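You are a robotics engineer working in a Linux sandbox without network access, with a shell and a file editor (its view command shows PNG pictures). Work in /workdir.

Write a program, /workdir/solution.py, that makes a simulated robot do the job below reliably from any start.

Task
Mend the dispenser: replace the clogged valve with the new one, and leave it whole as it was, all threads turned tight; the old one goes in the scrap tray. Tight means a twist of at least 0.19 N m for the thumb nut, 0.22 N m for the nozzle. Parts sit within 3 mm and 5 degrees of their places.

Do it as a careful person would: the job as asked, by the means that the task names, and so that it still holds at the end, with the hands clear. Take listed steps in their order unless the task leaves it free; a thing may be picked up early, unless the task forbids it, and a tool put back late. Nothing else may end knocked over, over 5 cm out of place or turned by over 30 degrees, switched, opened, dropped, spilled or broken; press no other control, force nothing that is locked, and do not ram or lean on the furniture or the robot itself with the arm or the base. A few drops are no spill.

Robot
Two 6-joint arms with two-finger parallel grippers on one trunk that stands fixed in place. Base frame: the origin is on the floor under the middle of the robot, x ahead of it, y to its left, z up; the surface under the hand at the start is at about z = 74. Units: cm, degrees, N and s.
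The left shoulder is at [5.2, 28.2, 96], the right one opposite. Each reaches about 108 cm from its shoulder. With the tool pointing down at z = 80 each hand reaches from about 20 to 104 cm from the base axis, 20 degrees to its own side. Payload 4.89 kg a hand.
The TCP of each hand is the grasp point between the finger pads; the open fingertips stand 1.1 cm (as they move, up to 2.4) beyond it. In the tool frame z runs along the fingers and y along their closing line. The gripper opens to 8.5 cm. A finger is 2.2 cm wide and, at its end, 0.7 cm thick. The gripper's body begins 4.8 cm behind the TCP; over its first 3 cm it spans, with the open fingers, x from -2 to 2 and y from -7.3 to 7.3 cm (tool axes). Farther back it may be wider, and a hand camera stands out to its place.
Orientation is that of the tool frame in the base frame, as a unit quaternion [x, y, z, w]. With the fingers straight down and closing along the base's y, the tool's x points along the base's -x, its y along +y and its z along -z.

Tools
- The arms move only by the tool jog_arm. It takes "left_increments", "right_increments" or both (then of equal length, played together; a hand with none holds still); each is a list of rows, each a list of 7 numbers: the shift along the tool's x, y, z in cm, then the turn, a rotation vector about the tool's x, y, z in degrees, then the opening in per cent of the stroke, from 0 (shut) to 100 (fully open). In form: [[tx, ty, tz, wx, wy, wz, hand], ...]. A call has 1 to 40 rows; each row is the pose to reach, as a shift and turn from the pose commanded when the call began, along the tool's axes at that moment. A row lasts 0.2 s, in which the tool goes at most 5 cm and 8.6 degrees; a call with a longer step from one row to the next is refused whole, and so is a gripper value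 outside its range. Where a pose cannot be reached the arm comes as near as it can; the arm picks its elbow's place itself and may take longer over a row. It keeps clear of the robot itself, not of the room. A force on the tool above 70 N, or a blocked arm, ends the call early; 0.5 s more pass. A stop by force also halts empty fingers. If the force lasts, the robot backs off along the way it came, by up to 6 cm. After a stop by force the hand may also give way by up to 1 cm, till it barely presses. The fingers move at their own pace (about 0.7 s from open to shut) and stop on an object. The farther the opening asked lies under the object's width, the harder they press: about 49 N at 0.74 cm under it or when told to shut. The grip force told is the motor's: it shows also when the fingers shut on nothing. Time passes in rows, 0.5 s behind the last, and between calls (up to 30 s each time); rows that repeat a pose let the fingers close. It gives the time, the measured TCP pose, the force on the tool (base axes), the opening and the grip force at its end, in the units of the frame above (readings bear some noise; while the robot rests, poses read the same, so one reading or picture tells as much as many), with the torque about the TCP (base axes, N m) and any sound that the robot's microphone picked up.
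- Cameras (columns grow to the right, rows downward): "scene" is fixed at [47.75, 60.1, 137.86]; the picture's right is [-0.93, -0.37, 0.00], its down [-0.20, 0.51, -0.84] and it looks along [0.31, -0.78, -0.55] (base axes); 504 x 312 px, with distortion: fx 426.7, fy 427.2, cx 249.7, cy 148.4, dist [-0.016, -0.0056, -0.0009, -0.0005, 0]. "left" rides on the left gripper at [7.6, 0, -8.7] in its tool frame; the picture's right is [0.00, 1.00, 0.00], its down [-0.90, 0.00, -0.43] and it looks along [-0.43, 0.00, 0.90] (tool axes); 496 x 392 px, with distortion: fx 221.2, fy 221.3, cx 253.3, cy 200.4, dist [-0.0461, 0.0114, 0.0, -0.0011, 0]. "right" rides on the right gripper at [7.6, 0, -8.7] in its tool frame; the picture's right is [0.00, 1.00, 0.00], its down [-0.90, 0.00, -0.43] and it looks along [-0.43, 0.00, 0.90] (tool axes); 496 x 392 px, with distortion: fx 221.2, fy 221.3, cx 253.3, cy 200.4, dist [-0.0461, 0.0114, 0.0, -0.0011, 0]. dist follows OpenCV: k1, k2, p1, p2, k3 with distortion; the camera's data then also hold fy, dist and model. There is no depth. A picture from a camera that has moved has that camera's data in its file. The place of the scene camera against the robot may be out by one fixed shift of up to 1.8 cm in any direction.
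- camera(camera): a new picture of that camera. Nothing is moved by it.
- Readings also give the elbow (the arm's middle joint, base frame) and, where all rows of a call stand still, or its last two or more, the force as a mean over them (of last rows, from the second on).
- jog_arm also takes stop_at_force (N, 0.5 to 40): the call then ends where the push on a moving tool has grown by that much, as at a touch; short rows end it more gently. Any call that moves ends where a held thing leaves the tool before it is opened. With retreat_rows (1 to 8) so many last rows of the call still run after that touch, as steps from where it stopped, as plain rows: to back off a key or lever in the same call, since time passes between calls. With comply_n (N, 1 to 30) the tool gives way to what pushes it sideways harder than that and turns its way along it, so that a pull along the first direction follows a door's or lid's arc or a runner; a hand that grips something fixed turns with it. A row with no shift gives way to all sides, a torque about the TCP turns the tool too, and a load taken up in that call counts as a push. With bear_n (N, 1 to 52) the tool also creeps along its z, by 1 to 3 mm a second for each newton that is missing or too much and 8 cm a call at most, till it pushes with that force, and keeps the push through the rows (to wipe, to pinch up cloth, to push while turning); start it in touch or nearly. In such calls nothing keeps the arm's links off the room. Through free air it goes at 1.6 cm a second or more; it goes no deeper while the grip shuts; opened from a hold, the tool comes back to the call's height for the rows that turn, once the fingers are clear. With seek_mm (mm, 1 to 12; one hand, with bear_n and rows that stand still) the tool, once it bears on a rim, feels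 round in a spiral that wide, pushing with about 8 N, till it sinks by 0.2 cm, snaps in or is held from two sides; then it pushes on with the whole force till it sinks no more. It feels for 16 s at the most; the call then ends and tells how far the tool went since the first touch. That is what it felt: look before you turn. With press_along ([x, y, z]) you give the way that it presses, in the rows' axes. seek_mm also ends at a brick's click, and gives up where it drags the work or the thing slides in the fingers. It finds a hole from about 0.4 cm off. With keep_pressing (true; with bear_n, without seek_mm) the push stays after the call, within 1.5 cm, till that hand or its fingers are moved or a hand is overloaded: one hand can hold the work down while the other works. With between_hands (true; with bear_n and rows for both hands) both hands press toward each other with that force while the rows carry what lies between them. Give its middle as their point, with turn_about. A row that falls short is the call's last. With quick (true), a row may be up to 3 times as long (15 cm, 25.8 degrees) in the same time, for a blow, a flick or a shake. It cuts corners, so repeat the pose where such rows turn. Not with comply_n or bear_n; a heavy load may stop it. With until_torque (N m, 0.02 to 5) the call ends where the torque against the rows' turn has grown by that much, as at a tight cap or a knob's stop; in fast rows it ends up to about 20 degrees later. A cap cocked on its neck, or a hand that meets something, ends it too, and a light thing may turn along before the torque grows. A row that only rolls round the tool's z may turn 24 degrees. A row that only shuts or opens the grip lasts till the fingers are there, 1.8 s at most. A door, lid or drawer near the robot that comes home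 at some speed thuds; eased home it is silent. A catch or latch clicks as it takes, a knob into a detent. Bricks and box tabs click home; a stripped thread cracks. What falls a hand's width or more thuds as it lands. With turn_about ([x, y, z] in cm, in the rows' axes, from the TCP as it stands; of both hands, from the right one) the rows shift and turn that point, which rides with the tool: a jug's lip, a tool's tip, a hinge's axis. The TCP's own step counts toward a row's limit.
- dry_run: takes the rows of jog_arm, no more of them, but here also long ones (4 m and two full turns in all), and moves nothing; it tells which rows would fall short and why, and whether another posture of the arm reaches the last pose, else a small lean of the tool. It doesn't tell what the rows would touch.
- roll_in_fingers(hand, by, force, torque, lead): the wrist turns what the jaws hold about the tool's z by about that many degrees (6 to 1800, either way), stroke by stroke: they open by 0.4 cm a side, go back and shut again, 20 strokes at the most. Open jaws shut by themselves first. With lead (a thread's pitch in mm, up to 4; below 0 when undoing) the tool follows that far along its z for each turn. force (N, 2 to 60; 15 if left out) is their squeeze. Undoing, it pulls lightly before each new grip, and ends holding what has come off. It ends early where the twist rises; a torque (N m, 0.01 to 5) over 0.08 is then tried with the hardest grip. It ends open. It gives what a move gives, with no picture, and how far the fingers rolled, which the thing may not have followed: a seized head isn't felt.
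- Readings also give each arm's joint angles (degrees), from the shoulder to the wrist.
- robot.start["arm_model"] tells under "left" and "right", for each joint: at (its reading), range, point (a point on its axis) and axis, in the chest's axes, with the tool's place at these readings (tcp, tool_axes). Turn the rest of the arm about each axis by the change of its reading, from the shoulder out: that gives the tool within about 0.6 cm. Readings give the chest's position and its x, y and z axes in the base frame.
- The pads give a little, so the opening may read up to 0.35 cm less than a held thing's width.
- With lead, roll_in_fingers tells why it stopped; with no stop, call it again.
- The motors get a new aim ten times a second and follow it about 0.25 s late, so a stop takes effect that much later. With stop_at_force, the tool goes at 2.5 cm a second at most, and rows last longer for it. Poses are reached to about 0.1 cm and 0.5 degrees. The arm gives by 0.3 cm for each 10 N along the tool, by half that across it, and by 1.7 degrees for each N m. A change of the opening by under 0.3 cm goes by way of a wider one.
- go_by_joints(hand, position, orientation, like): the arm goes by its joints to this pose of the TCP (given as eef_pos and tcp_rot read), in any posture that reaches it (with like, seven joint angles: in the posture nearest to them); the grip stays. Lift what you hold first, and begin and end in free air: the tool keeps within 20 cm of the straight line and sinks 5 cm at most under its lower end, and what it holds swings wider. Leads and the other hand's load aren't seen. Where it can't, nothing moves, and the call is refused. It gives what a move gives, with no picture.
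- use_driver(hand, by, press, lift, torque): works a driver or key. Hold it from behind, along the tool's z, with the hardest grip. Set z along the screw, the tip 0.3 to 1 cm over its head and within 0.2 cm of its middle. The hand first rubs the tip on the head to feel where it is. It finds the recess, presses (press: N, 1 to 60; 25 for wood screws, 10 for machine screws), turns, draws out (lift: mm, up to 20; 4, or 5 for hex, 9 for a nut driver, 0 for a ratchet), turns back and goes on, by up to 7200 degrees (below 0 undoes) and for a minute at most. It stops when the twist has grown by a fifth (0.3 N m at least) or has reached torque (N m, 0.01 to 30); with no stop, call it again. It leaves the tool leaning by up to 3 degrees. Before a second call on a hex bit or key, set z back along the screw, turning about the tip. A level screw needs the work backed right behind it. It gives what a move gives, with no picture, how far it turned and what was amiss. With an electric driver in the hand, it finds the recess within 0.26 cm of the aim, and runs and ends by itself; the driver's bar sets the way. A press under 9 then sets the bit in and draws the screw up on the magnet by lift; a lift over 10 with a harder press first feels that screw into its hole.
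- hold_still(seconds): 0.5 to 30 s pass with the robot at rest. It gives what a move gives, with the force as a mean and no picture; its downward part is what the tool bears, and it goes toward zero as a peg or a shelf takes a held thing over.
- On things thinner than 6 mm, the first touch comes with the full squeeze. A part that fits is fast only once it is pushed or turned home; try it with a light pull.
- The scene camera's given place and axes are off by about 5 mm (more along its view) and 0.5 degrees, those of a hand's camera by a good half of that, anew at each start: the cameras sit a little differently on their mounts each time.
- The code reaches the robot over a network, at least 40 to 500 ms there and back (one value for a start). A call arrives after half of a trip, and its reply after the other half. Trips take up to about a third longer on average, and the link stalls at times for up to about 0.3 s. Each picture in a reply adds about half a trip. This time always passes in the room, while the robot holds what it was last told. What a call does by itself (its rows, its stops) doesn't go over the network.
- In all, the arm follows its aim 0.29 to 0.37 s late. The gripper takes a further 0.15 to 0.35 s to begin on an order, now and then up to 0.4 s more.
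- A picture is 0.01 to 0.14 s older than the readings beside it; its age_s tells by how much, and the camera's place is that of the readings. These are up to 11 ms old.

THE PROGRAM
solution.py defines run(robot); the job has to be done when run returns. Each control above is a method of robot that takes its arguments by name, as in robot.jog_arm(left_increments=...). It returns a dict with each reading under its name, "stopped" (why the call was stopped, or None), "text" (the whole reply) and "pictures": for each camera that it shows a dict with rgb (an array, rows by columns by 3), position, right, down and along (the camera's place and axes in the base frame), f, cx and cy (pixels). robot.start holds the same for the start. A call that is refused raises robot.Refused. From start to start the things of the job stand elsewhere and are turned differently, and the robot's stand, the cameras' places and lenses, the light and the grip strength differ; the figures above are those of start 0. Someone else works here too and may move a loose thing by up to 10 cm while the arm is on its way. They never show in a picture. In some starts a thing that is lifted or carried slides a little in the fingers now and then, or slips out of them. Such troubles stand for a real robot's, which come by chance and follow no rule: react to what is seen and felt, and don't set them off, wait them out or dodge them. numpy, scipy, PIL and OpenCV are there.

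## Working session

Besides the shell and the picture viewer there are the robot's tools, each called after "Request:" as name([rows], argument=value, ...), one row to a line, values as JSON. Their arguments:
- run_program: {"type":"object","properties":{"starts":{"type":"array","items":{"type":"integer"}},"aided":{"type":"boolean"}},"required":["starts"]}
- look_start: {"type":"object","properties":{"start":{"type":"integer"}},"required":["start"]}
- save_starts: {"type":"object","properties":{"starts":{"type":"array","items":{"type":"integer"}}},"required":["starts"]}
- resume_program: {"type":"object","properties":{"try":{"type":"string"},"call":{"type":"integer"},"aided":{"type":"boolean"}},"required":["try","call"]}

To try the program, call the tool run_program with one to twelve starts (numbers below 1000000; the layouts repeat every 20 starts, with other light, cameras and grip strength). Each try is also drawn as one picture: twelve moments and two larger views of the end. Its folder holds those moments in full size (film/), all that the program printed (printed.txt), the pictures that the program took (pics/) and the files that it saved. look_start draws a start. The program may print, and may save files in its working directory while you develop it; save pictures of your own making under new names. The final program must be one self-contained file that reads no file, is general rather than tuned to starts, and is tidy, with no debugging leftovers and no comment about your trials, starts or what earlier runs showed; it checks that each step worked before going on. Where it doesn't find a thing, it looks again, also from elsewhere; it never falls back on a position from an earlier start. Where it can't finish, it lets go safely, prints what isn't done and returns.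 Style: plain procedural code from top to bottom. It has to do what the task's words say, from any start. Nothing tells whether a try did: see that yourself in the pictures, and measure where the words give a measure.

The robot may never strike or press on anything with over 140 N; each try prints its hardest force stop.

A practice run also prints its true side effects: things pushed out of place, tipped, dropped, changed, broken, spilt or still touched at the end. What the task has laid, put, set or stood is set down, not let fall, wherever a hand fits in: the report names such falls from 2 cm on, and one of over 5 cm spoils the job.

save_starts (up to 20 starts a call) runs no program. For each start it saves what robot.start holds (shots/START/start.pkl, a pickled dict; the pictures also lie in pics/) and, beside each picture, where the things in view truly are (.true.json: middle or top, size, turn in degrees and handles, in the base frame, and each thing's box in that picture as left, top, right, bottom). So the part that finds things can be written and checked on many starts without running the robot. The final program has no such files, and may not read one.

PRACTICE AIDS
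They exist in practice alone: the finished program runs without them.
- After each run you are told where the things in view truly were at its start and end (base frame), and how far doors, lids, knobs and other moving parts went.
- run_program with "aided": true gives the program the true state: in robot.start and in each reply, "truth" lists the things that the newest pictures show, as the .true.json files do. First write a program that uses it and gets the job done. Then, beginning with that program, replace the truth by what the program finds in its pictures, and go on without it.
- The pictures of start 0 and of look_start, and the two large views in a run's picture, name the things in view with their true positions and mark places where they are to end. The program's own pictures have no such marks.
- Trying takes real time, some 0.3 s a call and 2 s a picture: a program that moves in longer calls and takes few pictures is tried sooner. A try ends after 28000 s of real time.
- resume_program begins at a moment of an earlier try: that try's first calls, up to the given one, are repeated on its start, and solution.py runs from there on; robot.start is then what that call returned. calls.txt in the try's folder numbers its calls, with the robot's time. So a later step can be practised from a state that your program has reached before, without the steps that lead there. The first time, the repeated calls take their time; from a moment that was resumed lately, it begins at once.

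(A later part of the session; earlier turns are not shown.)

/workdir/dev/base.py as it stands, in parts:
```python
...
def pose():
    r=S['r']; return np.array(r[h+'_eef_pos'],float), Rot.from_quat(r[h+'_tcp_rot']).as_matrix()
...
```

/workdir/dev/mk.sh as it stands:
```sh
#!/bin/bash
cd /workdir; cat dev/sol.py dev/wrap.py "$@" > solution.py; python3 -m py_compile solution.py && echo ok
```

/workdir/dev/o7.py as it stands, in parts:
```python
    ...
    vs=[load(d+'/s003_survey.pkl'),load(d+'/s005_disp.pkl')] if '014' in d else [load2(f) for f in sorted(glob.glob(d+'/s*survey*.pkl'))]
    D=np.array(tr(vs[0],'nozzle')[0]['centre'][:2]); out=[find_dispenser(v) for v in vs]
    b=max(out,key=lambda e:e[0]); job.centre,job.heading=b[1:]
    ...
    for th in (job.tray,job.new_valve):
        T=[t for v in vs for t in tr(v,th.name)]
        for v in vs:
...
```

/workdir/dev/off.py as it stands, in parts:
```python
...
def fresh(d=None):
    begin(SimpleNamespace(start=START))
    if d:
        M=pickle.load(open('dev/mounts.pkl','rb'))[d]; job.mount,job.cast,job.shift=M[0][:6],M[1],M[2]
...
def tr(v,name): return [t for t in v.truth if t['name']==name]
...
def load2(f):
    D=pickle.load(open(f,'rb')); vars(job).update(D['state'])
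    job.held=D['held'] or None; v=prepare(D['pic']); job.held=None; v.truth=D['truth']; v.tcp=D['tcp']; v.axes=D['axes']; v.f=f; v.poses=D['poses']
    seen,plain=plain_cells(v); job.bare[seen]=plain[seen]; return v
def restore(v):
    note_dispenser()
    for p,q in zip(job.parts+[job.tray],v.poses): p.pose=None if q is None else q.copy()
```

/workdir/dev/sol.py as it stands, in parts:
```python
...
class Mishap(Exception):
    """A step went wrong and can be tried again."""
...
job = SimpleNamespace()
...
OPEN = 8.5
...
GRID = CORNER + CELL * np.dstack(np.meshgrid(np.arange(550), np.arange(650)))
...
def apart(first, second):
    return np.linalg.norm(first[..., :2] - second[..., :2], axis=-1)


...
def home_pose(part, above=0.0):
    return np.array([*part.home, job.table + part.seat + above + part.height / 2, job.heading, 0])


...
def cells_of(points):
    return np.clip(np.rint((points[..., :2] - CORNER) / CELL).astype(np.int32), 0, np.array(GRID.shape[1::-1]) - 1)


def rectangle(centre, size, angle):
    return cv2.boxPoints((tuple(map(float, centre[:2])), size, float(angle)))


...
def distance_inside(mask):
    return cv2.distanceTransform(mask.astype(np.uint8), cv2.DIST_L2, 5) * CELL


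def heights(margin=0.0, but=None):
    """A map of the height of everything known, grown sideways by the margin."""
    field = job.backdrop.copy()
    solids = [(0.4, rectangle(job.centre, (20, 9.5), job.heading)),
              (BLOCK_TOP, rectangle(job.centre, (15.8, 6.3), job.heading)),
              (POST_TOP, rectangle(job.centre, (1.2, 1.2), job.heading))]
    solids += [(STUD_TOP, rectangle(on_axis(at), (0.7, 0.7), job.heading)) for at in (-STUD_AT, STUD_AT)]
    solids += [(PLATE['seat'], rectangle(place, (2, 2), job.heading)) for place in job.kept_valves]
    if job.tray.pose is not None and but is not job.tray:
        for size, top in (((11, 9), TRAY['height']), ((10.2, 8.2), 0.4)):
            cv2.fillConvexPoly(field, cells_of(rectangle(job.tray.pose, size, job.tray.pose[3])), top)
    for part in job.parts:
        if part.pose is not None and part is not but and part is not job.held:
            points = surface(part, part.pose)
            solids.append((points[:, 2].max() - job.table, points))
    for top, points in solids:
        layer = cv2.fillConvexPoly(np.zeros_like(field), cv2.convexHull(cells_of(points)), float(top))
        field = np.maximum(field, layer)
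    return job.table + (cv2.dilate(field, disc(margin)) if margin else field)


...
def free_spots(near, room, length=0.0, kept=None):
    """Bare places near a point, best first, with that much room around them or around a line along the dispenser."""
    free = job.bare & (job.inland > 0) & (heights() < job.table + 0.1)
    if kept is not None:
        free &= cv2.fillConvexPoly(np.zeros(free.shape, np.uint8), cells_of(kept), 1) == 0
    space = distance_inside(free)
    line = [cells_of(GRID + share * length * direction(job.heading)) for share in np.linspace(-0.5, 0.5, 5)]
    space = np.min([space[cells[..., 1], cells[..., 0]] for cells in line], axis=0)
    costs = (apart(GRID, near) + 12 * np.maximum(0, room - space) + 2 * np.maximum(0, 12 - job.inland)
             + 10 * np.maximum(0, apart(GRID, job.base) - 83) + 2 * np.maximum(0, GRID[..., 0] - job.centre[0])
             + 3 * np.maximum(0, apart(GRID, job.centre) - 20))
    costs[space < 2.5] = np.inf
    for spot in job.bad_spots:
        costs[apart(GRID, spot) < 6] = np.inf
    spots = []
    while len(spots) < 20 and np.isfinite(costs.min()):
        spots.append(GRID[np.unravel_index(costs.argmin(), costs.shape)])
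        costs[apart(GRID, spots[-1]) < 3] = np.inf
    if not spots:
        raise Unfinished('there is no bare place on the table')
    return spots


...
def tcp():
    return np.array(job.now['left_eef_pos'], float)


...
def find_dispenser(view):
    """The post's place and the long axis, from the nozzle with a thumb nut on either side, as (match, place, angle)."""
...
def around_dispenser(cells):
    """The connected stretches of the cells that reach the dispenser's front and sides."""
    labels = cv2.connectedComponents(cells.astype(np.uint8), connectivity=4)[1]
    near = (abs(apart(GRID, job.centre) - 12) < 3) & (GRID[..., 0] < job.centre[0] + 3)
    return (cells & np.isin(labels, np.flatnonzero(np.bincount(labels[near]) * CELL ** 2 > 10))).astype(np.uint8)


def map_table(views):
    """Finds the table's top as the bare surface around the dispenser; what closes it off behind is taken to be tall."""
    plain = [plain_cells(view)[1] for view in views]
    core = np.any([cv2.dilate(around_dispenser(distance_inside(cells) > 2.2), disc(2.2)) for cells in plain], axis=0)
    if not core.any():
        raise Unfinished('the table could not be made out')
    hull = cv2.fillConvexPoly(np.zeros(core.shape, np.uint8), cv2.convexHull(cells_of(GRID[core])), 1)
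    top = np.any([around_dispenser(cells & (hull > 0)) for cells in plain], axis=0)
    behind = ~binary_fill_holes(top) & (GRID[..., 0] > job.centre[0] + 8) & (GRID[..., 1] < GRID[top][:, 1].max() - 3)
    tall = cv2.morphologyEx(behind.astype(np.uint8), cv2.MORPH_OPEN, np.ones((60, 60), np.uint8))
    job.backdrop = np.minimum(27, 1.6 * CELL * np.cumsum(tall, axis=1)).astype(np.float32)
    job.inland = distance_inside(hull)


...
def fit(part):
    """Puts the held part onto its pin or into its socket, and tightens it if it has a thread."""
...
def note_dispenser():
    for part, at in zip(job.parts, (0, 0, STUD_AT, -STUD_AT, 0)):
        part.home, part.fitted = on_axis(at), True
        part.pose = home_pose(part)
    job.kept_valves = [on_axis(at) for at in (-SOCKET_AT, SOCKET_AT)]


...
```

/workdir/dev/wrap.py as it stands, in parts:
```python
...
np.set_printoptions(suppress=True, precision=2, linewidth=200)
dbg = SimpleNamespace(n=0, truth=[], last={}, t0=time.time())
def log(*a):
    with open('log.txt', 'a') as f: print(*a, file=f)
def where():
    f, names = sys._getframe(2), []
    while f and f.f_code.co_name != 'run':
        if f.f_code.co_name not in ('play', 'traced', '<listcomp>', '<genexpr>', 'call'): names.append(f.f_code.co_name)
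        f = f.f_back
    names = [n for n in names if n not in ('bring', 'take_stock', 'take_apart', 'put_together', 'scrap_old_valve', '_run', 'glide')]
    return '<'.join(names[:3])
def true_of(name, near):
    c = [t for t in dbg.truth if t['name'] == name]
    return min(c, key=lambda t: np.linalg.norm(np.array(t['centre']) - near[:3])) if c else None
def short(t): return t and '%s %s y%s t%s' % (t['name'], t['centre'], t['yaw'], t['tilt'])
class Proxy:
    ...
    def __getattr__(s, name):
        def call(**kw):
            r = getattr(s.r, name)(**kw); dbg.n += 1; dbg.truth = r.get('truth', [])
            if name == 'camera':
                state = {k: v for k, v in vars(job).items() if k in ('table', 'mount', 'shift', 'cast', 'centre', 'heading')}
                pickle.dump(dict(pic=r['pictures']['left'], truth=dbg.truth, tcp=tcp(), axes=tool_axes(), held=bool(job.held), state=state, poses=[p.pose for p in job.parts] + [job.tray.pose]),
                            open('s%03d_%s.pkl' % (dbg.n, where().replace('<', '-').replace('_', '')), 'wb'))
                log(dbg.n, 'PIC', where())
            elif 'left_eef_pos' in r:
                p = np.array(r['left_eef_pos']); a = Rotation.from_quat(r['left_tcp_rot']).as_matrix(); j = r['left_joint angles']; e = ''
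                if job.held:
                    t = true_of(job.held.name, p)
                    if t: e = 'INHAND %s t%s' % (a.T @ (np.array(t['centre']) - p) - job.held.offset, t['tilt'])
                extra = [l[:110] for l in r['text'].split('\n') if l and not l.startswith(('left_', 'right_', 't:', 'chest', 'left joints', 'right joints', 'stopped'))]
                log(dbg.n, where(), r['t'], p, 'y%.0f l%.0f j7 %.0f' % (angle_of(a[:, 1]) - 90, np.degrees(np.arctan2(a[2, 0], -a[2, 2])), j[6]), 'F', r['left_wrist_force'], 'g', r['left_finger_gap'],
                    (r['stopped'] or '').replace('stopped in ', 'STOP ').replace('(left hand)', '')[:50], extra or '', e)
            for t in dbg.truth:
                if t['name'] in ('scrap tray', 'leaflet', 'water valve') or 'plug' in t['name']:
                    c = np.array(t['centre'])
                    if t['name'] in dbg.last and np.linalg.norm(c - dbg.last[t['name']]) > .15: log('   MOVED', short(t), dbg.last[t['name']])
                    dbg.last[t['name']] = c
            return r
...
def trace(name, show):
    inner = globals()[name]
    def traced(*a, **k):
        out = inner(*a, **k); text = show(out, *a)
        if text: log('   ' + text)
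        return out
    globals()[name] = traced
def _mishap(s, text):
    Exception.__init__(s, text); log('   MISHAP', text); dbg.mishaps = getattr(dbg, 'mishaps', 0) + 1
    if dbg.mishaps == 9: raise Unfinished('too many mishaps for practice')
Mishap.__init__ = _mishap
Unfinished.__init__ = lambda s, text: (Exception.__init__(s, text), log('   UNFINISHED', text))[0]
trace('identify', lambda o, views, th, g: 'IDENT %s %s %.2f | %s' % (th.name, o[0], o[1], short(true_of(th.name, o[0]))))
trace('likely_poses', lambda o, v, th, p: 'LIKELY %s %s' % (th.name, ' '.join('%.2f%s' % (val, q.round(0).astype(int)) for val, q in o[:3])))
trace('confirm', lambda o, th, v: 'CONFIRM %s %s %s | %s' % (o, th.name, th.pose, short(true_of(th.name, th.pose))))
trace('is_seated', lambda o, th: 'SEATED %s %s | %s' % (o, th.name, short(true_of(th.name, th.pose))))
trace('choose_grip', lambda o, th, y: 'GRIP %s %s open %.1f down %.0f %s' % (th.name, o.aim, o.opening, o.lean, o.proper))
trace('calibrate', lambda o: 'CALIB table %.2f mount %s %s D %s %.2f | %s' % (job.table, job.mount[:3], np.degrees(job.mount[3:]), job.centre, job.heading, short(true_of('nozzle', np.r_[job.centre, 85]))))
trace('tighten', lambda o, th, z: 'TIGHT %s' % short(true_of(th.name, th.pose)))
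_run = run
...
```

View /tmp/m.png

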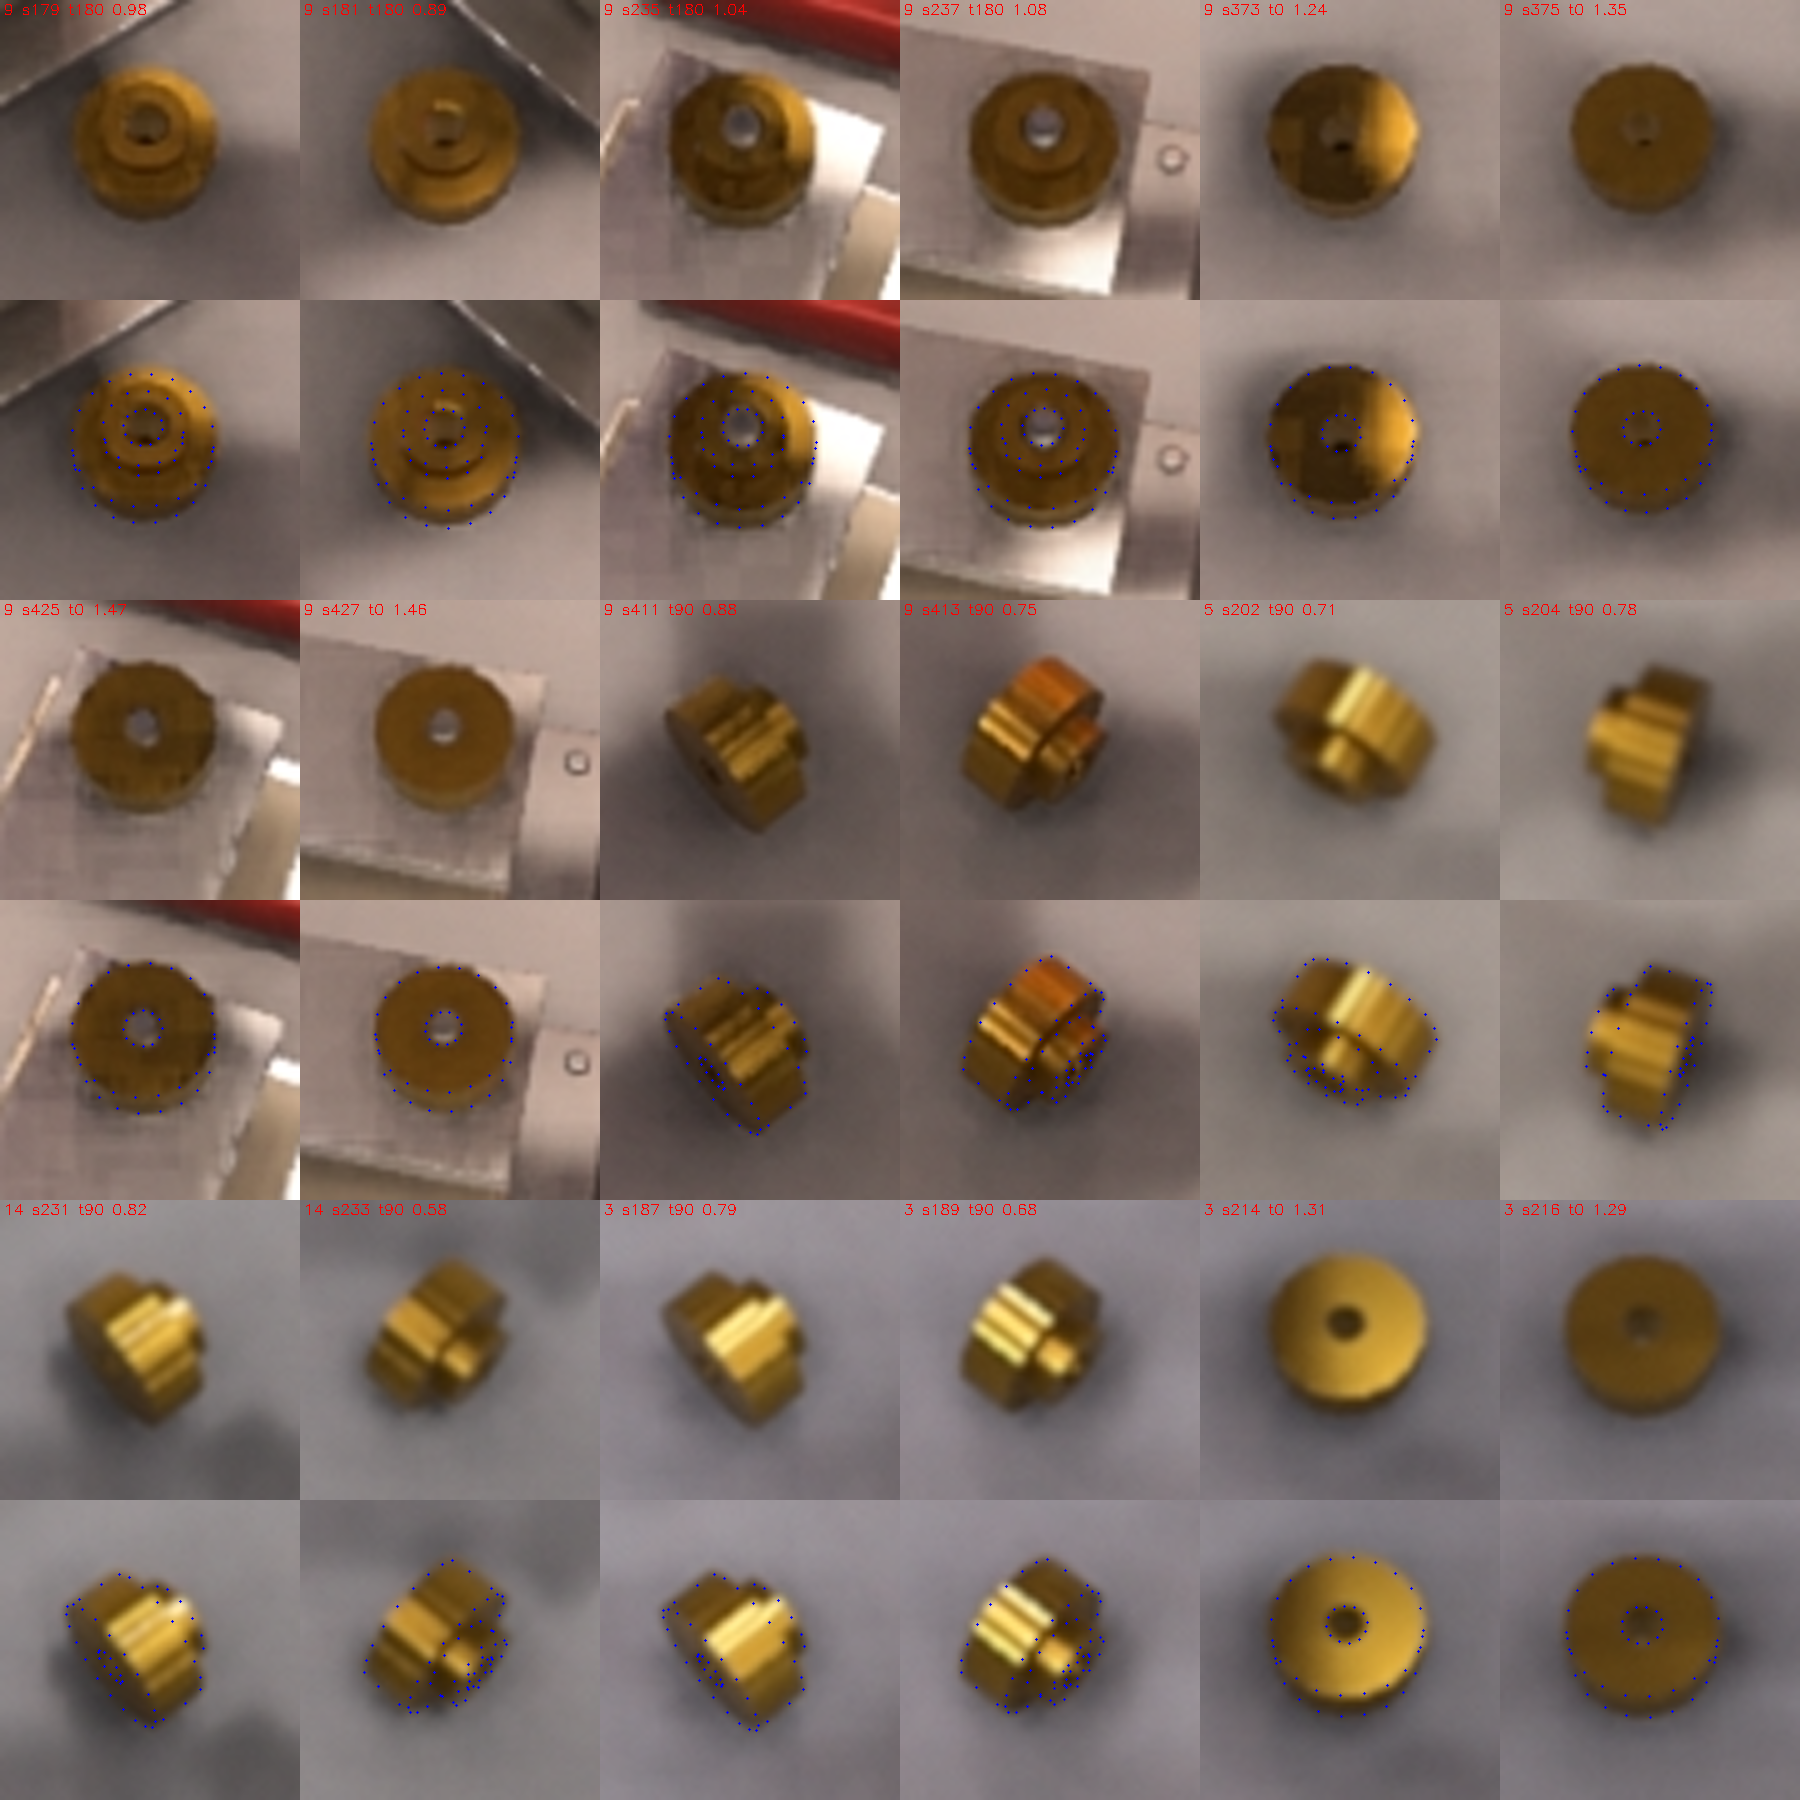

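```bash
cd /workdir; sed -i "s|T=\[t for v in vs for t in tr(v,th.name)\]|T=[t for f in glob.glob('shots/%s/pics/*.true.json'%d.split('start')[1]) for t in __import__('json').load(open(f))['things'] if t['name']==th.name] or [dict(centre=[0,0,75],yaw=0)]|" dev/o7.py; sed -i "s|D=np.array(tr(vs\[0\],'nozzle')\[0\]\['centre'\]\[:2\])|D=np.zeros(2)|" dev/o7.py; rm /tmp/m.png; python3 dev/o7.py | tail -8; ls /tmp/m.png
```

```text
_start3 disp [1.21, 1.29] err [72.86  0.2 ] head 90.1 | scr 0.67(82.9 t0) 0.37(82.1 t0) | scr 1.02(82.5 t0) | new 1.18(0.4 t0) 0.53(22.6 t0) | new 1.21(0.4 t0)
_start5 disp [1.11, 1.2] err [78.1  10.59] head 89.7 | scr  | scr 1.00(87.1 t0) | new 0.47(21.1 t0) 0.44(21.0 t90) | new 1.10(0.8 t0)
_start7 disp [1.02, 0.24] err [67.76 -0.08] head 90.1 | scr 0.93(0.4 t0) 0.73(1.7 t0) | scr 1.03(0.2 t0) | new 1.10(0.3 t0) | new 0.82(0.3 t0)
start14 disp [1.12, 0.85] err [63.31 -0.3 ] head 89.8 | scr 0.99(0.2 t0) 0.72(1.7 t0) | scr 1.11(0.3 t0) 0.75(1.2 t0) | new 1.08(0.5 t0) | new 1.19(0.4 t0)
start16 disp [1.25, 1.02] err [62.51 -5.05] head 89.6 | scr 0.94(0.8 t0) 0.68(2.5 t0) | scr 1.02(0.6 t0) 0.74(2.5 t0) | new 1.20(0.4 t0) | new 1.23(0.4 t0)
start17 disp [1.02, 0.25] err [67.92  5.11] head 89.7 | scr 0.95(0.9 t0) | scr 0.98(0.8 t0) 0.39(5.2 t0) | new 1.02(0.0 t0) | new 1.10(0.1 t0)
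start18 disp [1.47, 1.25] err [72.86 14.25] head 89.5 | scr 0.93(85.7 t0) 0.74(84.4 t0) | scr 1.15(85.6 t0) 0.62(84.2 t0) | new 1.32(0.8 t0) 0.31(2.2 t90) | new 1.19(0.7 t0)
start19 disp [1.05, 0.26] err [67.77  9.62] head 90.3 | scr 0.99(0.4 t0) 0.40(2.4 t0) | scr 1.01(0.1 t0) | new 1.01(0.5 t0) | new 1.10(0.5 t0)
/tmp/m.png
```

View /tmp/m.png

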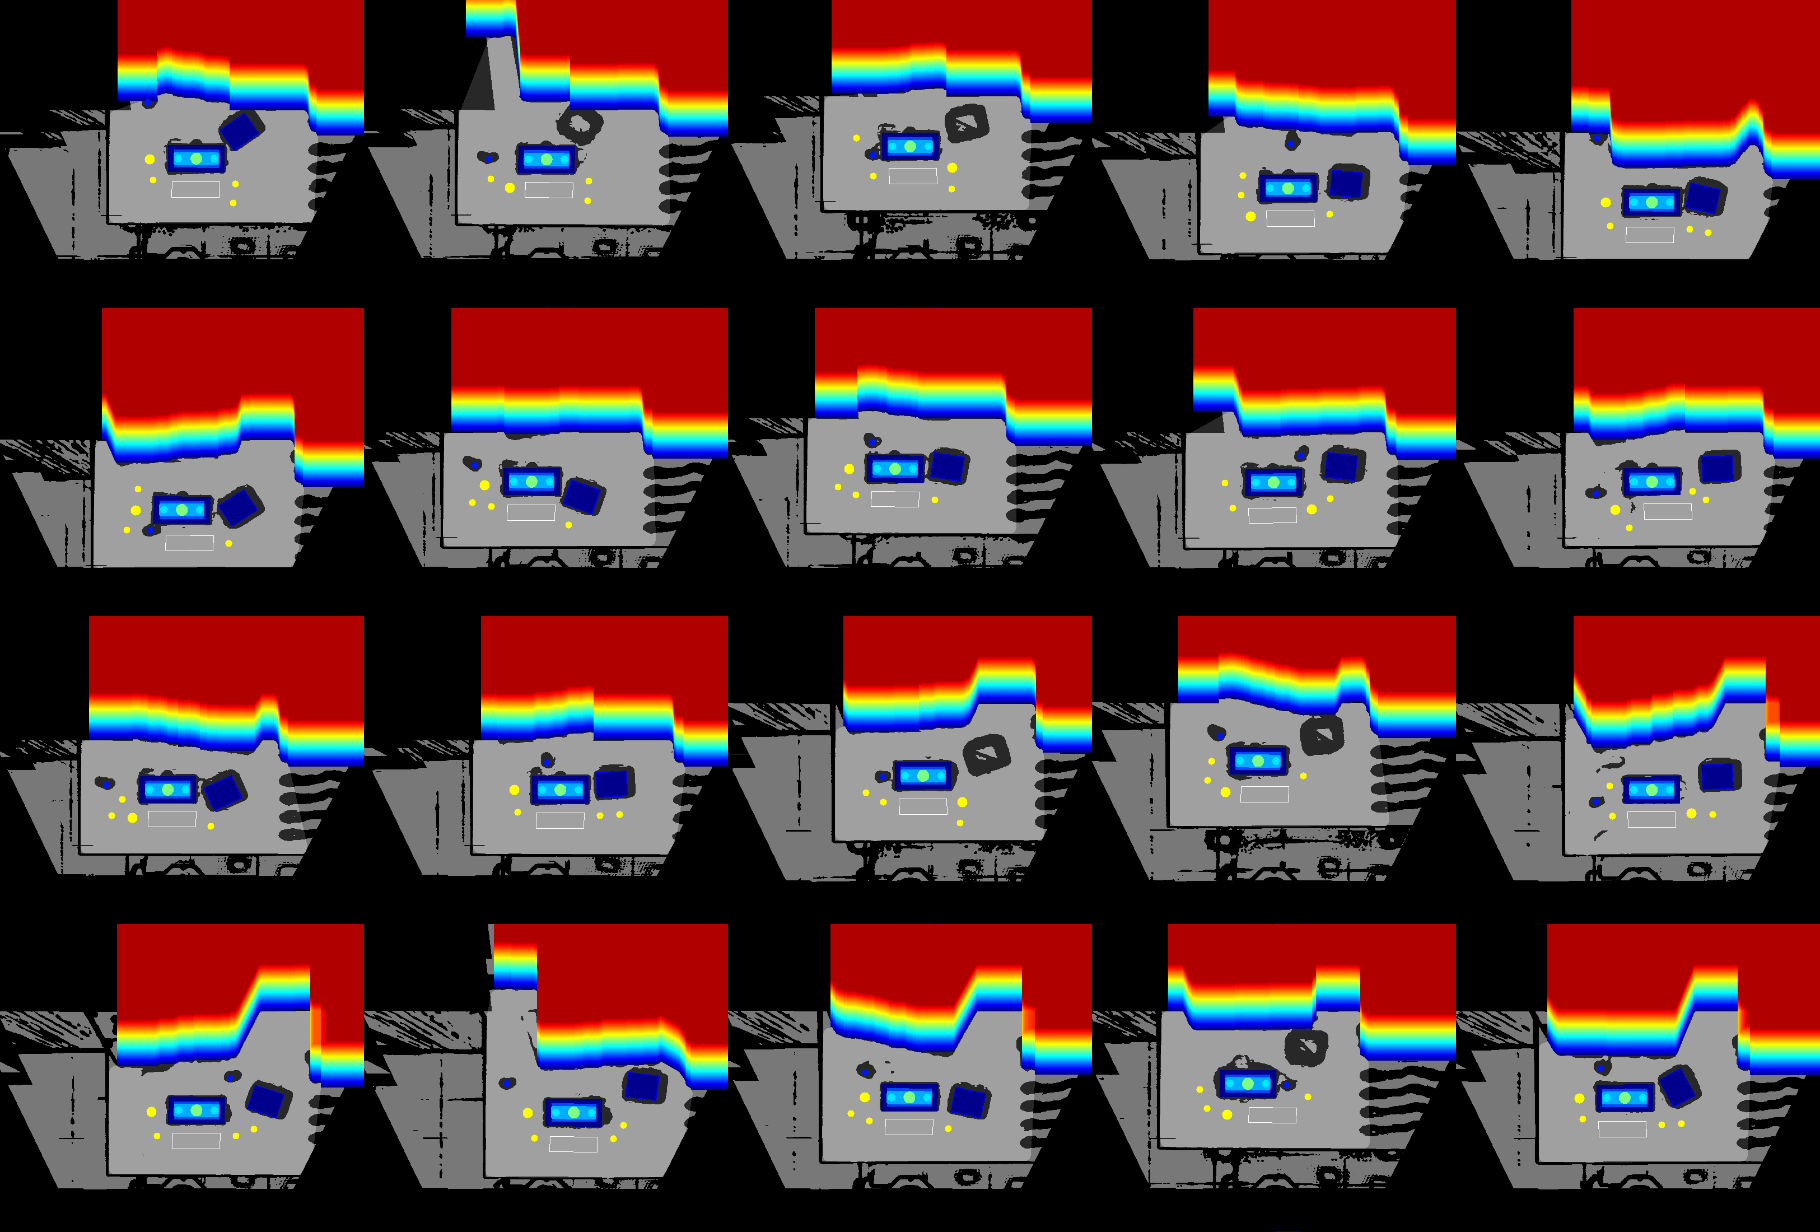

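```bash
cd /workdir; python3 - <<'EOF'
s=open('dev/sol.py').read()
def rep(a,b):
    global s
    assert s.count(a)==1,a
    s=s.replace(a,b)
rep('''    hull = cv2.fillConvexPoly(np.zeros(core.shape, np.uint8), cv2.convexHull(cells_of(GRID[core])), 1)
    top = np.any([around_dispenser(cells & (hull > 0)) for cells in plain], axis=0)
''','''    bounds = hull_of(np.vstack([GRID[core], GRID[core] + [40, 0]]))
    top = np.any([around_dispenser(cells & bounds) for cells in plain], axis=0)
''')
rep("job.inland = distance_inside(hull)","job.inland = distance_inside(hull_of(GRID[top]))")
rep("def rectangle(",'''def hull_of(points):
    return cv2.fillConvexPoly(np.zeros(GRID.shape[:2], np.uint8), cv2.convexHull(cells_of(points)), 1) > 0


def rectangle(''')
rep('''        layer = cv2.fillConvexPoly(np.zeros_like(field), cv2.convexHull(cells_of(points)), float(top))
        field = np.maximum(field, layer)''','''        field = np.maximum(field, np.float32(top) * hull_of(points))''')
rep('''            cv2.fillConvexPoly(field, cells_of(rectangle(job.tray.pose, size, job.tray.pose[3])), top)''',
    '''            field[hull_of(rectangle(job.tray.pose, size, job.tray.pose[3]))] = top''')
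rep("free &= cv2.fillConvexPoly(np.zeros(free.shape, np.uint8), cells_of(kept), 1) == 0","free &= ~hull_of(kept)")
open('dev/sol.py','w').write(s)

w=open('dev/wrap.py').read()
w=w.replace("'F', r['left_wrist_force'],","'F', r['left_wrist_force'], 'T', r['left_ft_torque'][2],")
w=w.replace("if dbg.mishaps == 9:","if dbg.mishaps == dbg.limit:").replace("dbg = SimpleNamespace(n=0,","dbg = SimpleNamespace(limit=9, n=0,")
w=w.replace("trace('identify', lambda o, views, th, g: 'IDENT %s %s %.2f | %s' % (th.name, o[0], o[1], short(true_of(th.name, o[0]))))",
"""trace('identify', lambda o, views, th, g: 'IDENT %s %s %.2f | %s' % (th.name, o[0], o[1], short(true_of(th.name, o[0]))))
_examine = examine
def examine(th, g):
    pickle.dump(dict(name=th.name, guess=g, home=th.home), open('g%03d.pkl' % dbg.n, 'wb')); return _examine(th, g)
_refine = refine
def refine(*a):
    dbg.fit = _refine(*a); return dbg.fit""")
w=w.replace("'CONFIRM %s %s %s | %s' % (o, th.name, th.pose,","'CONFIRM %s %s %s %.2f | %s' % (o, th.name, th.pose, dbg.fit[1],")
w=w.replace("'SEATED %s %s | %s' % (o, th.name,","'SEATED %s %s dz %.2f %.2f | %s' % (o, th.name, dbg.fit[0][2] - th.pose[2], dbg.fit[1],")
open('dev/wrap.py','w').write(w)
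EOF
cat > dev/drop.py <<'EOF'

# ======== practice: parts are let fall in mid-carry
dbg.limit, dbg.drops, dbg.rng = 16, {}, None
_glide, _feel, _unscrew, _tighten = glide, feel, unscrew, tighten
def due():
    if not job.held: return False
    if dbg.rng is None: dbg.rng = np.random.default_rng(int(job.mount[0] * 1e6) % 99991 + SEED)
    name = job.held.name
    return sum(dbg.drops.values()) < MOST and dbg.drops.get(id(job.held), 0) < 2 and dbg.rng.random() < ODDS.get(name, 0)
def fall(aims, k):
    part = job.held; dbg.drops[id(part)] = dbg.drops.get(id(part), 0) + 1; job.held = None
    aims = list(aims[:k + 3]); aims += aims[-1:] * 3
    _play(aims, [job.gap if i < k else min(OPEN, part.span + 2) for i in range(len(aims))])
    part.pose[:2] = tcp()[:2]; log('   DROP', part.name, tcp())
    raise Mishap('it slipped out of the fingers')
_play = play
def play(aims, gaps=None, **options):
    caller = sys._getframe(1).f_code.co_name, sys._getframe(2).f_code.co_name
    if (caller[0] == 'glide' or caller == ('feel', 'pick')) and due() and (caller[0] == 'glide' or dbg.rng.random() < 0.4):
        fall(np.array(aims), int(dbg.rng.integers(0, max(1, len(aims) - 3))))
    return _play(aims, gaps, **options)
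EOF
cat > /tmp/s.py <<'EOF'
SEED, MOST = 0, 6
ODDS = {'nozzle': .3, 'diffuser': .35, 'thumb nut': .35, 'clamp plate': .5, 'clogged valve': .25, 'new valve': .35}
EOF
sed -i "s/'call'): names/'call', '_play', 'fall'): names/" dev/wrap.py
dev/mk.sh dev/drop.py /tmp/s.py; cat > dev/o8.py <<'EOF'
from off import *
for d in ['runs/019_start%d'%k for k in (0,12,1,9,7)]:
    fresh(); vs=[load2(f) for f in sorted(glob.glob(d+'/s*survey*.pkl'))]
    b=max([find_dispenser(v) for v in vs],key=lambda e:e[0]); job.centre,job.heading=b[1:]
    map_table(vs); note_dispenser()
    t=[t for v in vs for t in tr(v,'new valve')][0]; c=cells_of(np.array(t['centre']))
    print(d,job.inland[c[1],c[0]],job.backdrop[c[1],c[0]],GRID[job.inland>0].min(0),GRID[job.inland>0].max(0))
    for f in sorted(glob.glob(d+'/s*isseated*.pkl')):
        v=load2(f); restore(v); out=[]
        for p in job.parts[:5]:
            if apart(p.pose,p.home)<.1:
                q,val=refine([v],p,home_pose(p),np.array([0,0,.5,0,0])); out.append('%s %.2f dz %.2f'%(p.name[:6],val,q[2]-p.pose[2]))
        print('   ',f[-28:-23],out[:1])
EOF
python3 dev/o8.py
```

```text
ok
runs/019_start0 13.8 0.0 [ 50.2 -43.4] [117.4  30.8]
    /s157 []
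    /s170 ['clamp  0.70 dz -0.01']
    /s199 ['thumb  1.46 dz 0.01']
    /s228 ['thumb  1.44 dz -0.07']
    /s238 ['diffus 0.71 dz 0.12']
    /s259 ['nozzle 1.28 dz -0.02']
runs/019_start12 12.0 0.0 [ 35.4 -43.4] [101.8  31.4]
    /s176 []
    /s186 ['clamp  0.77 dz -0.02']
    /s215 ['thumb  1.47 dz 0.02']
    /s244 ['thumb  1.47 dz -0.01']
    /s254 ['diffus 0.58 dz -0.07']
    /s277 ['nozzle 1.20 dz 0.15']
runs/019_start1 11.2 0.0 [ 49.6 -38.8] [117.2  36.4]
    /s157 []
    /s170 ['clamp  0.63 dz 0.04']
    /s199 ['thumb  1.41 dz 0.06']
    /s231 ['thumb  1.47 dz -0.07']
    /s241 ['diffus 0.66 dz 0.12']
    /s262 ['nozzle 1.25 dz 0.08']
runs/019_start9 21.2 0.0 [ 44.8 -47.4] [98.6 31. ]
    /s158 []
    /s168 ['clamp  0.69 dz 0.07']
    /s404 ['thumb  1.47 dz 0.03']
runs/019_start7 11.0 0.0 [ 44.6 -46.6] [98.6 30.8]
```

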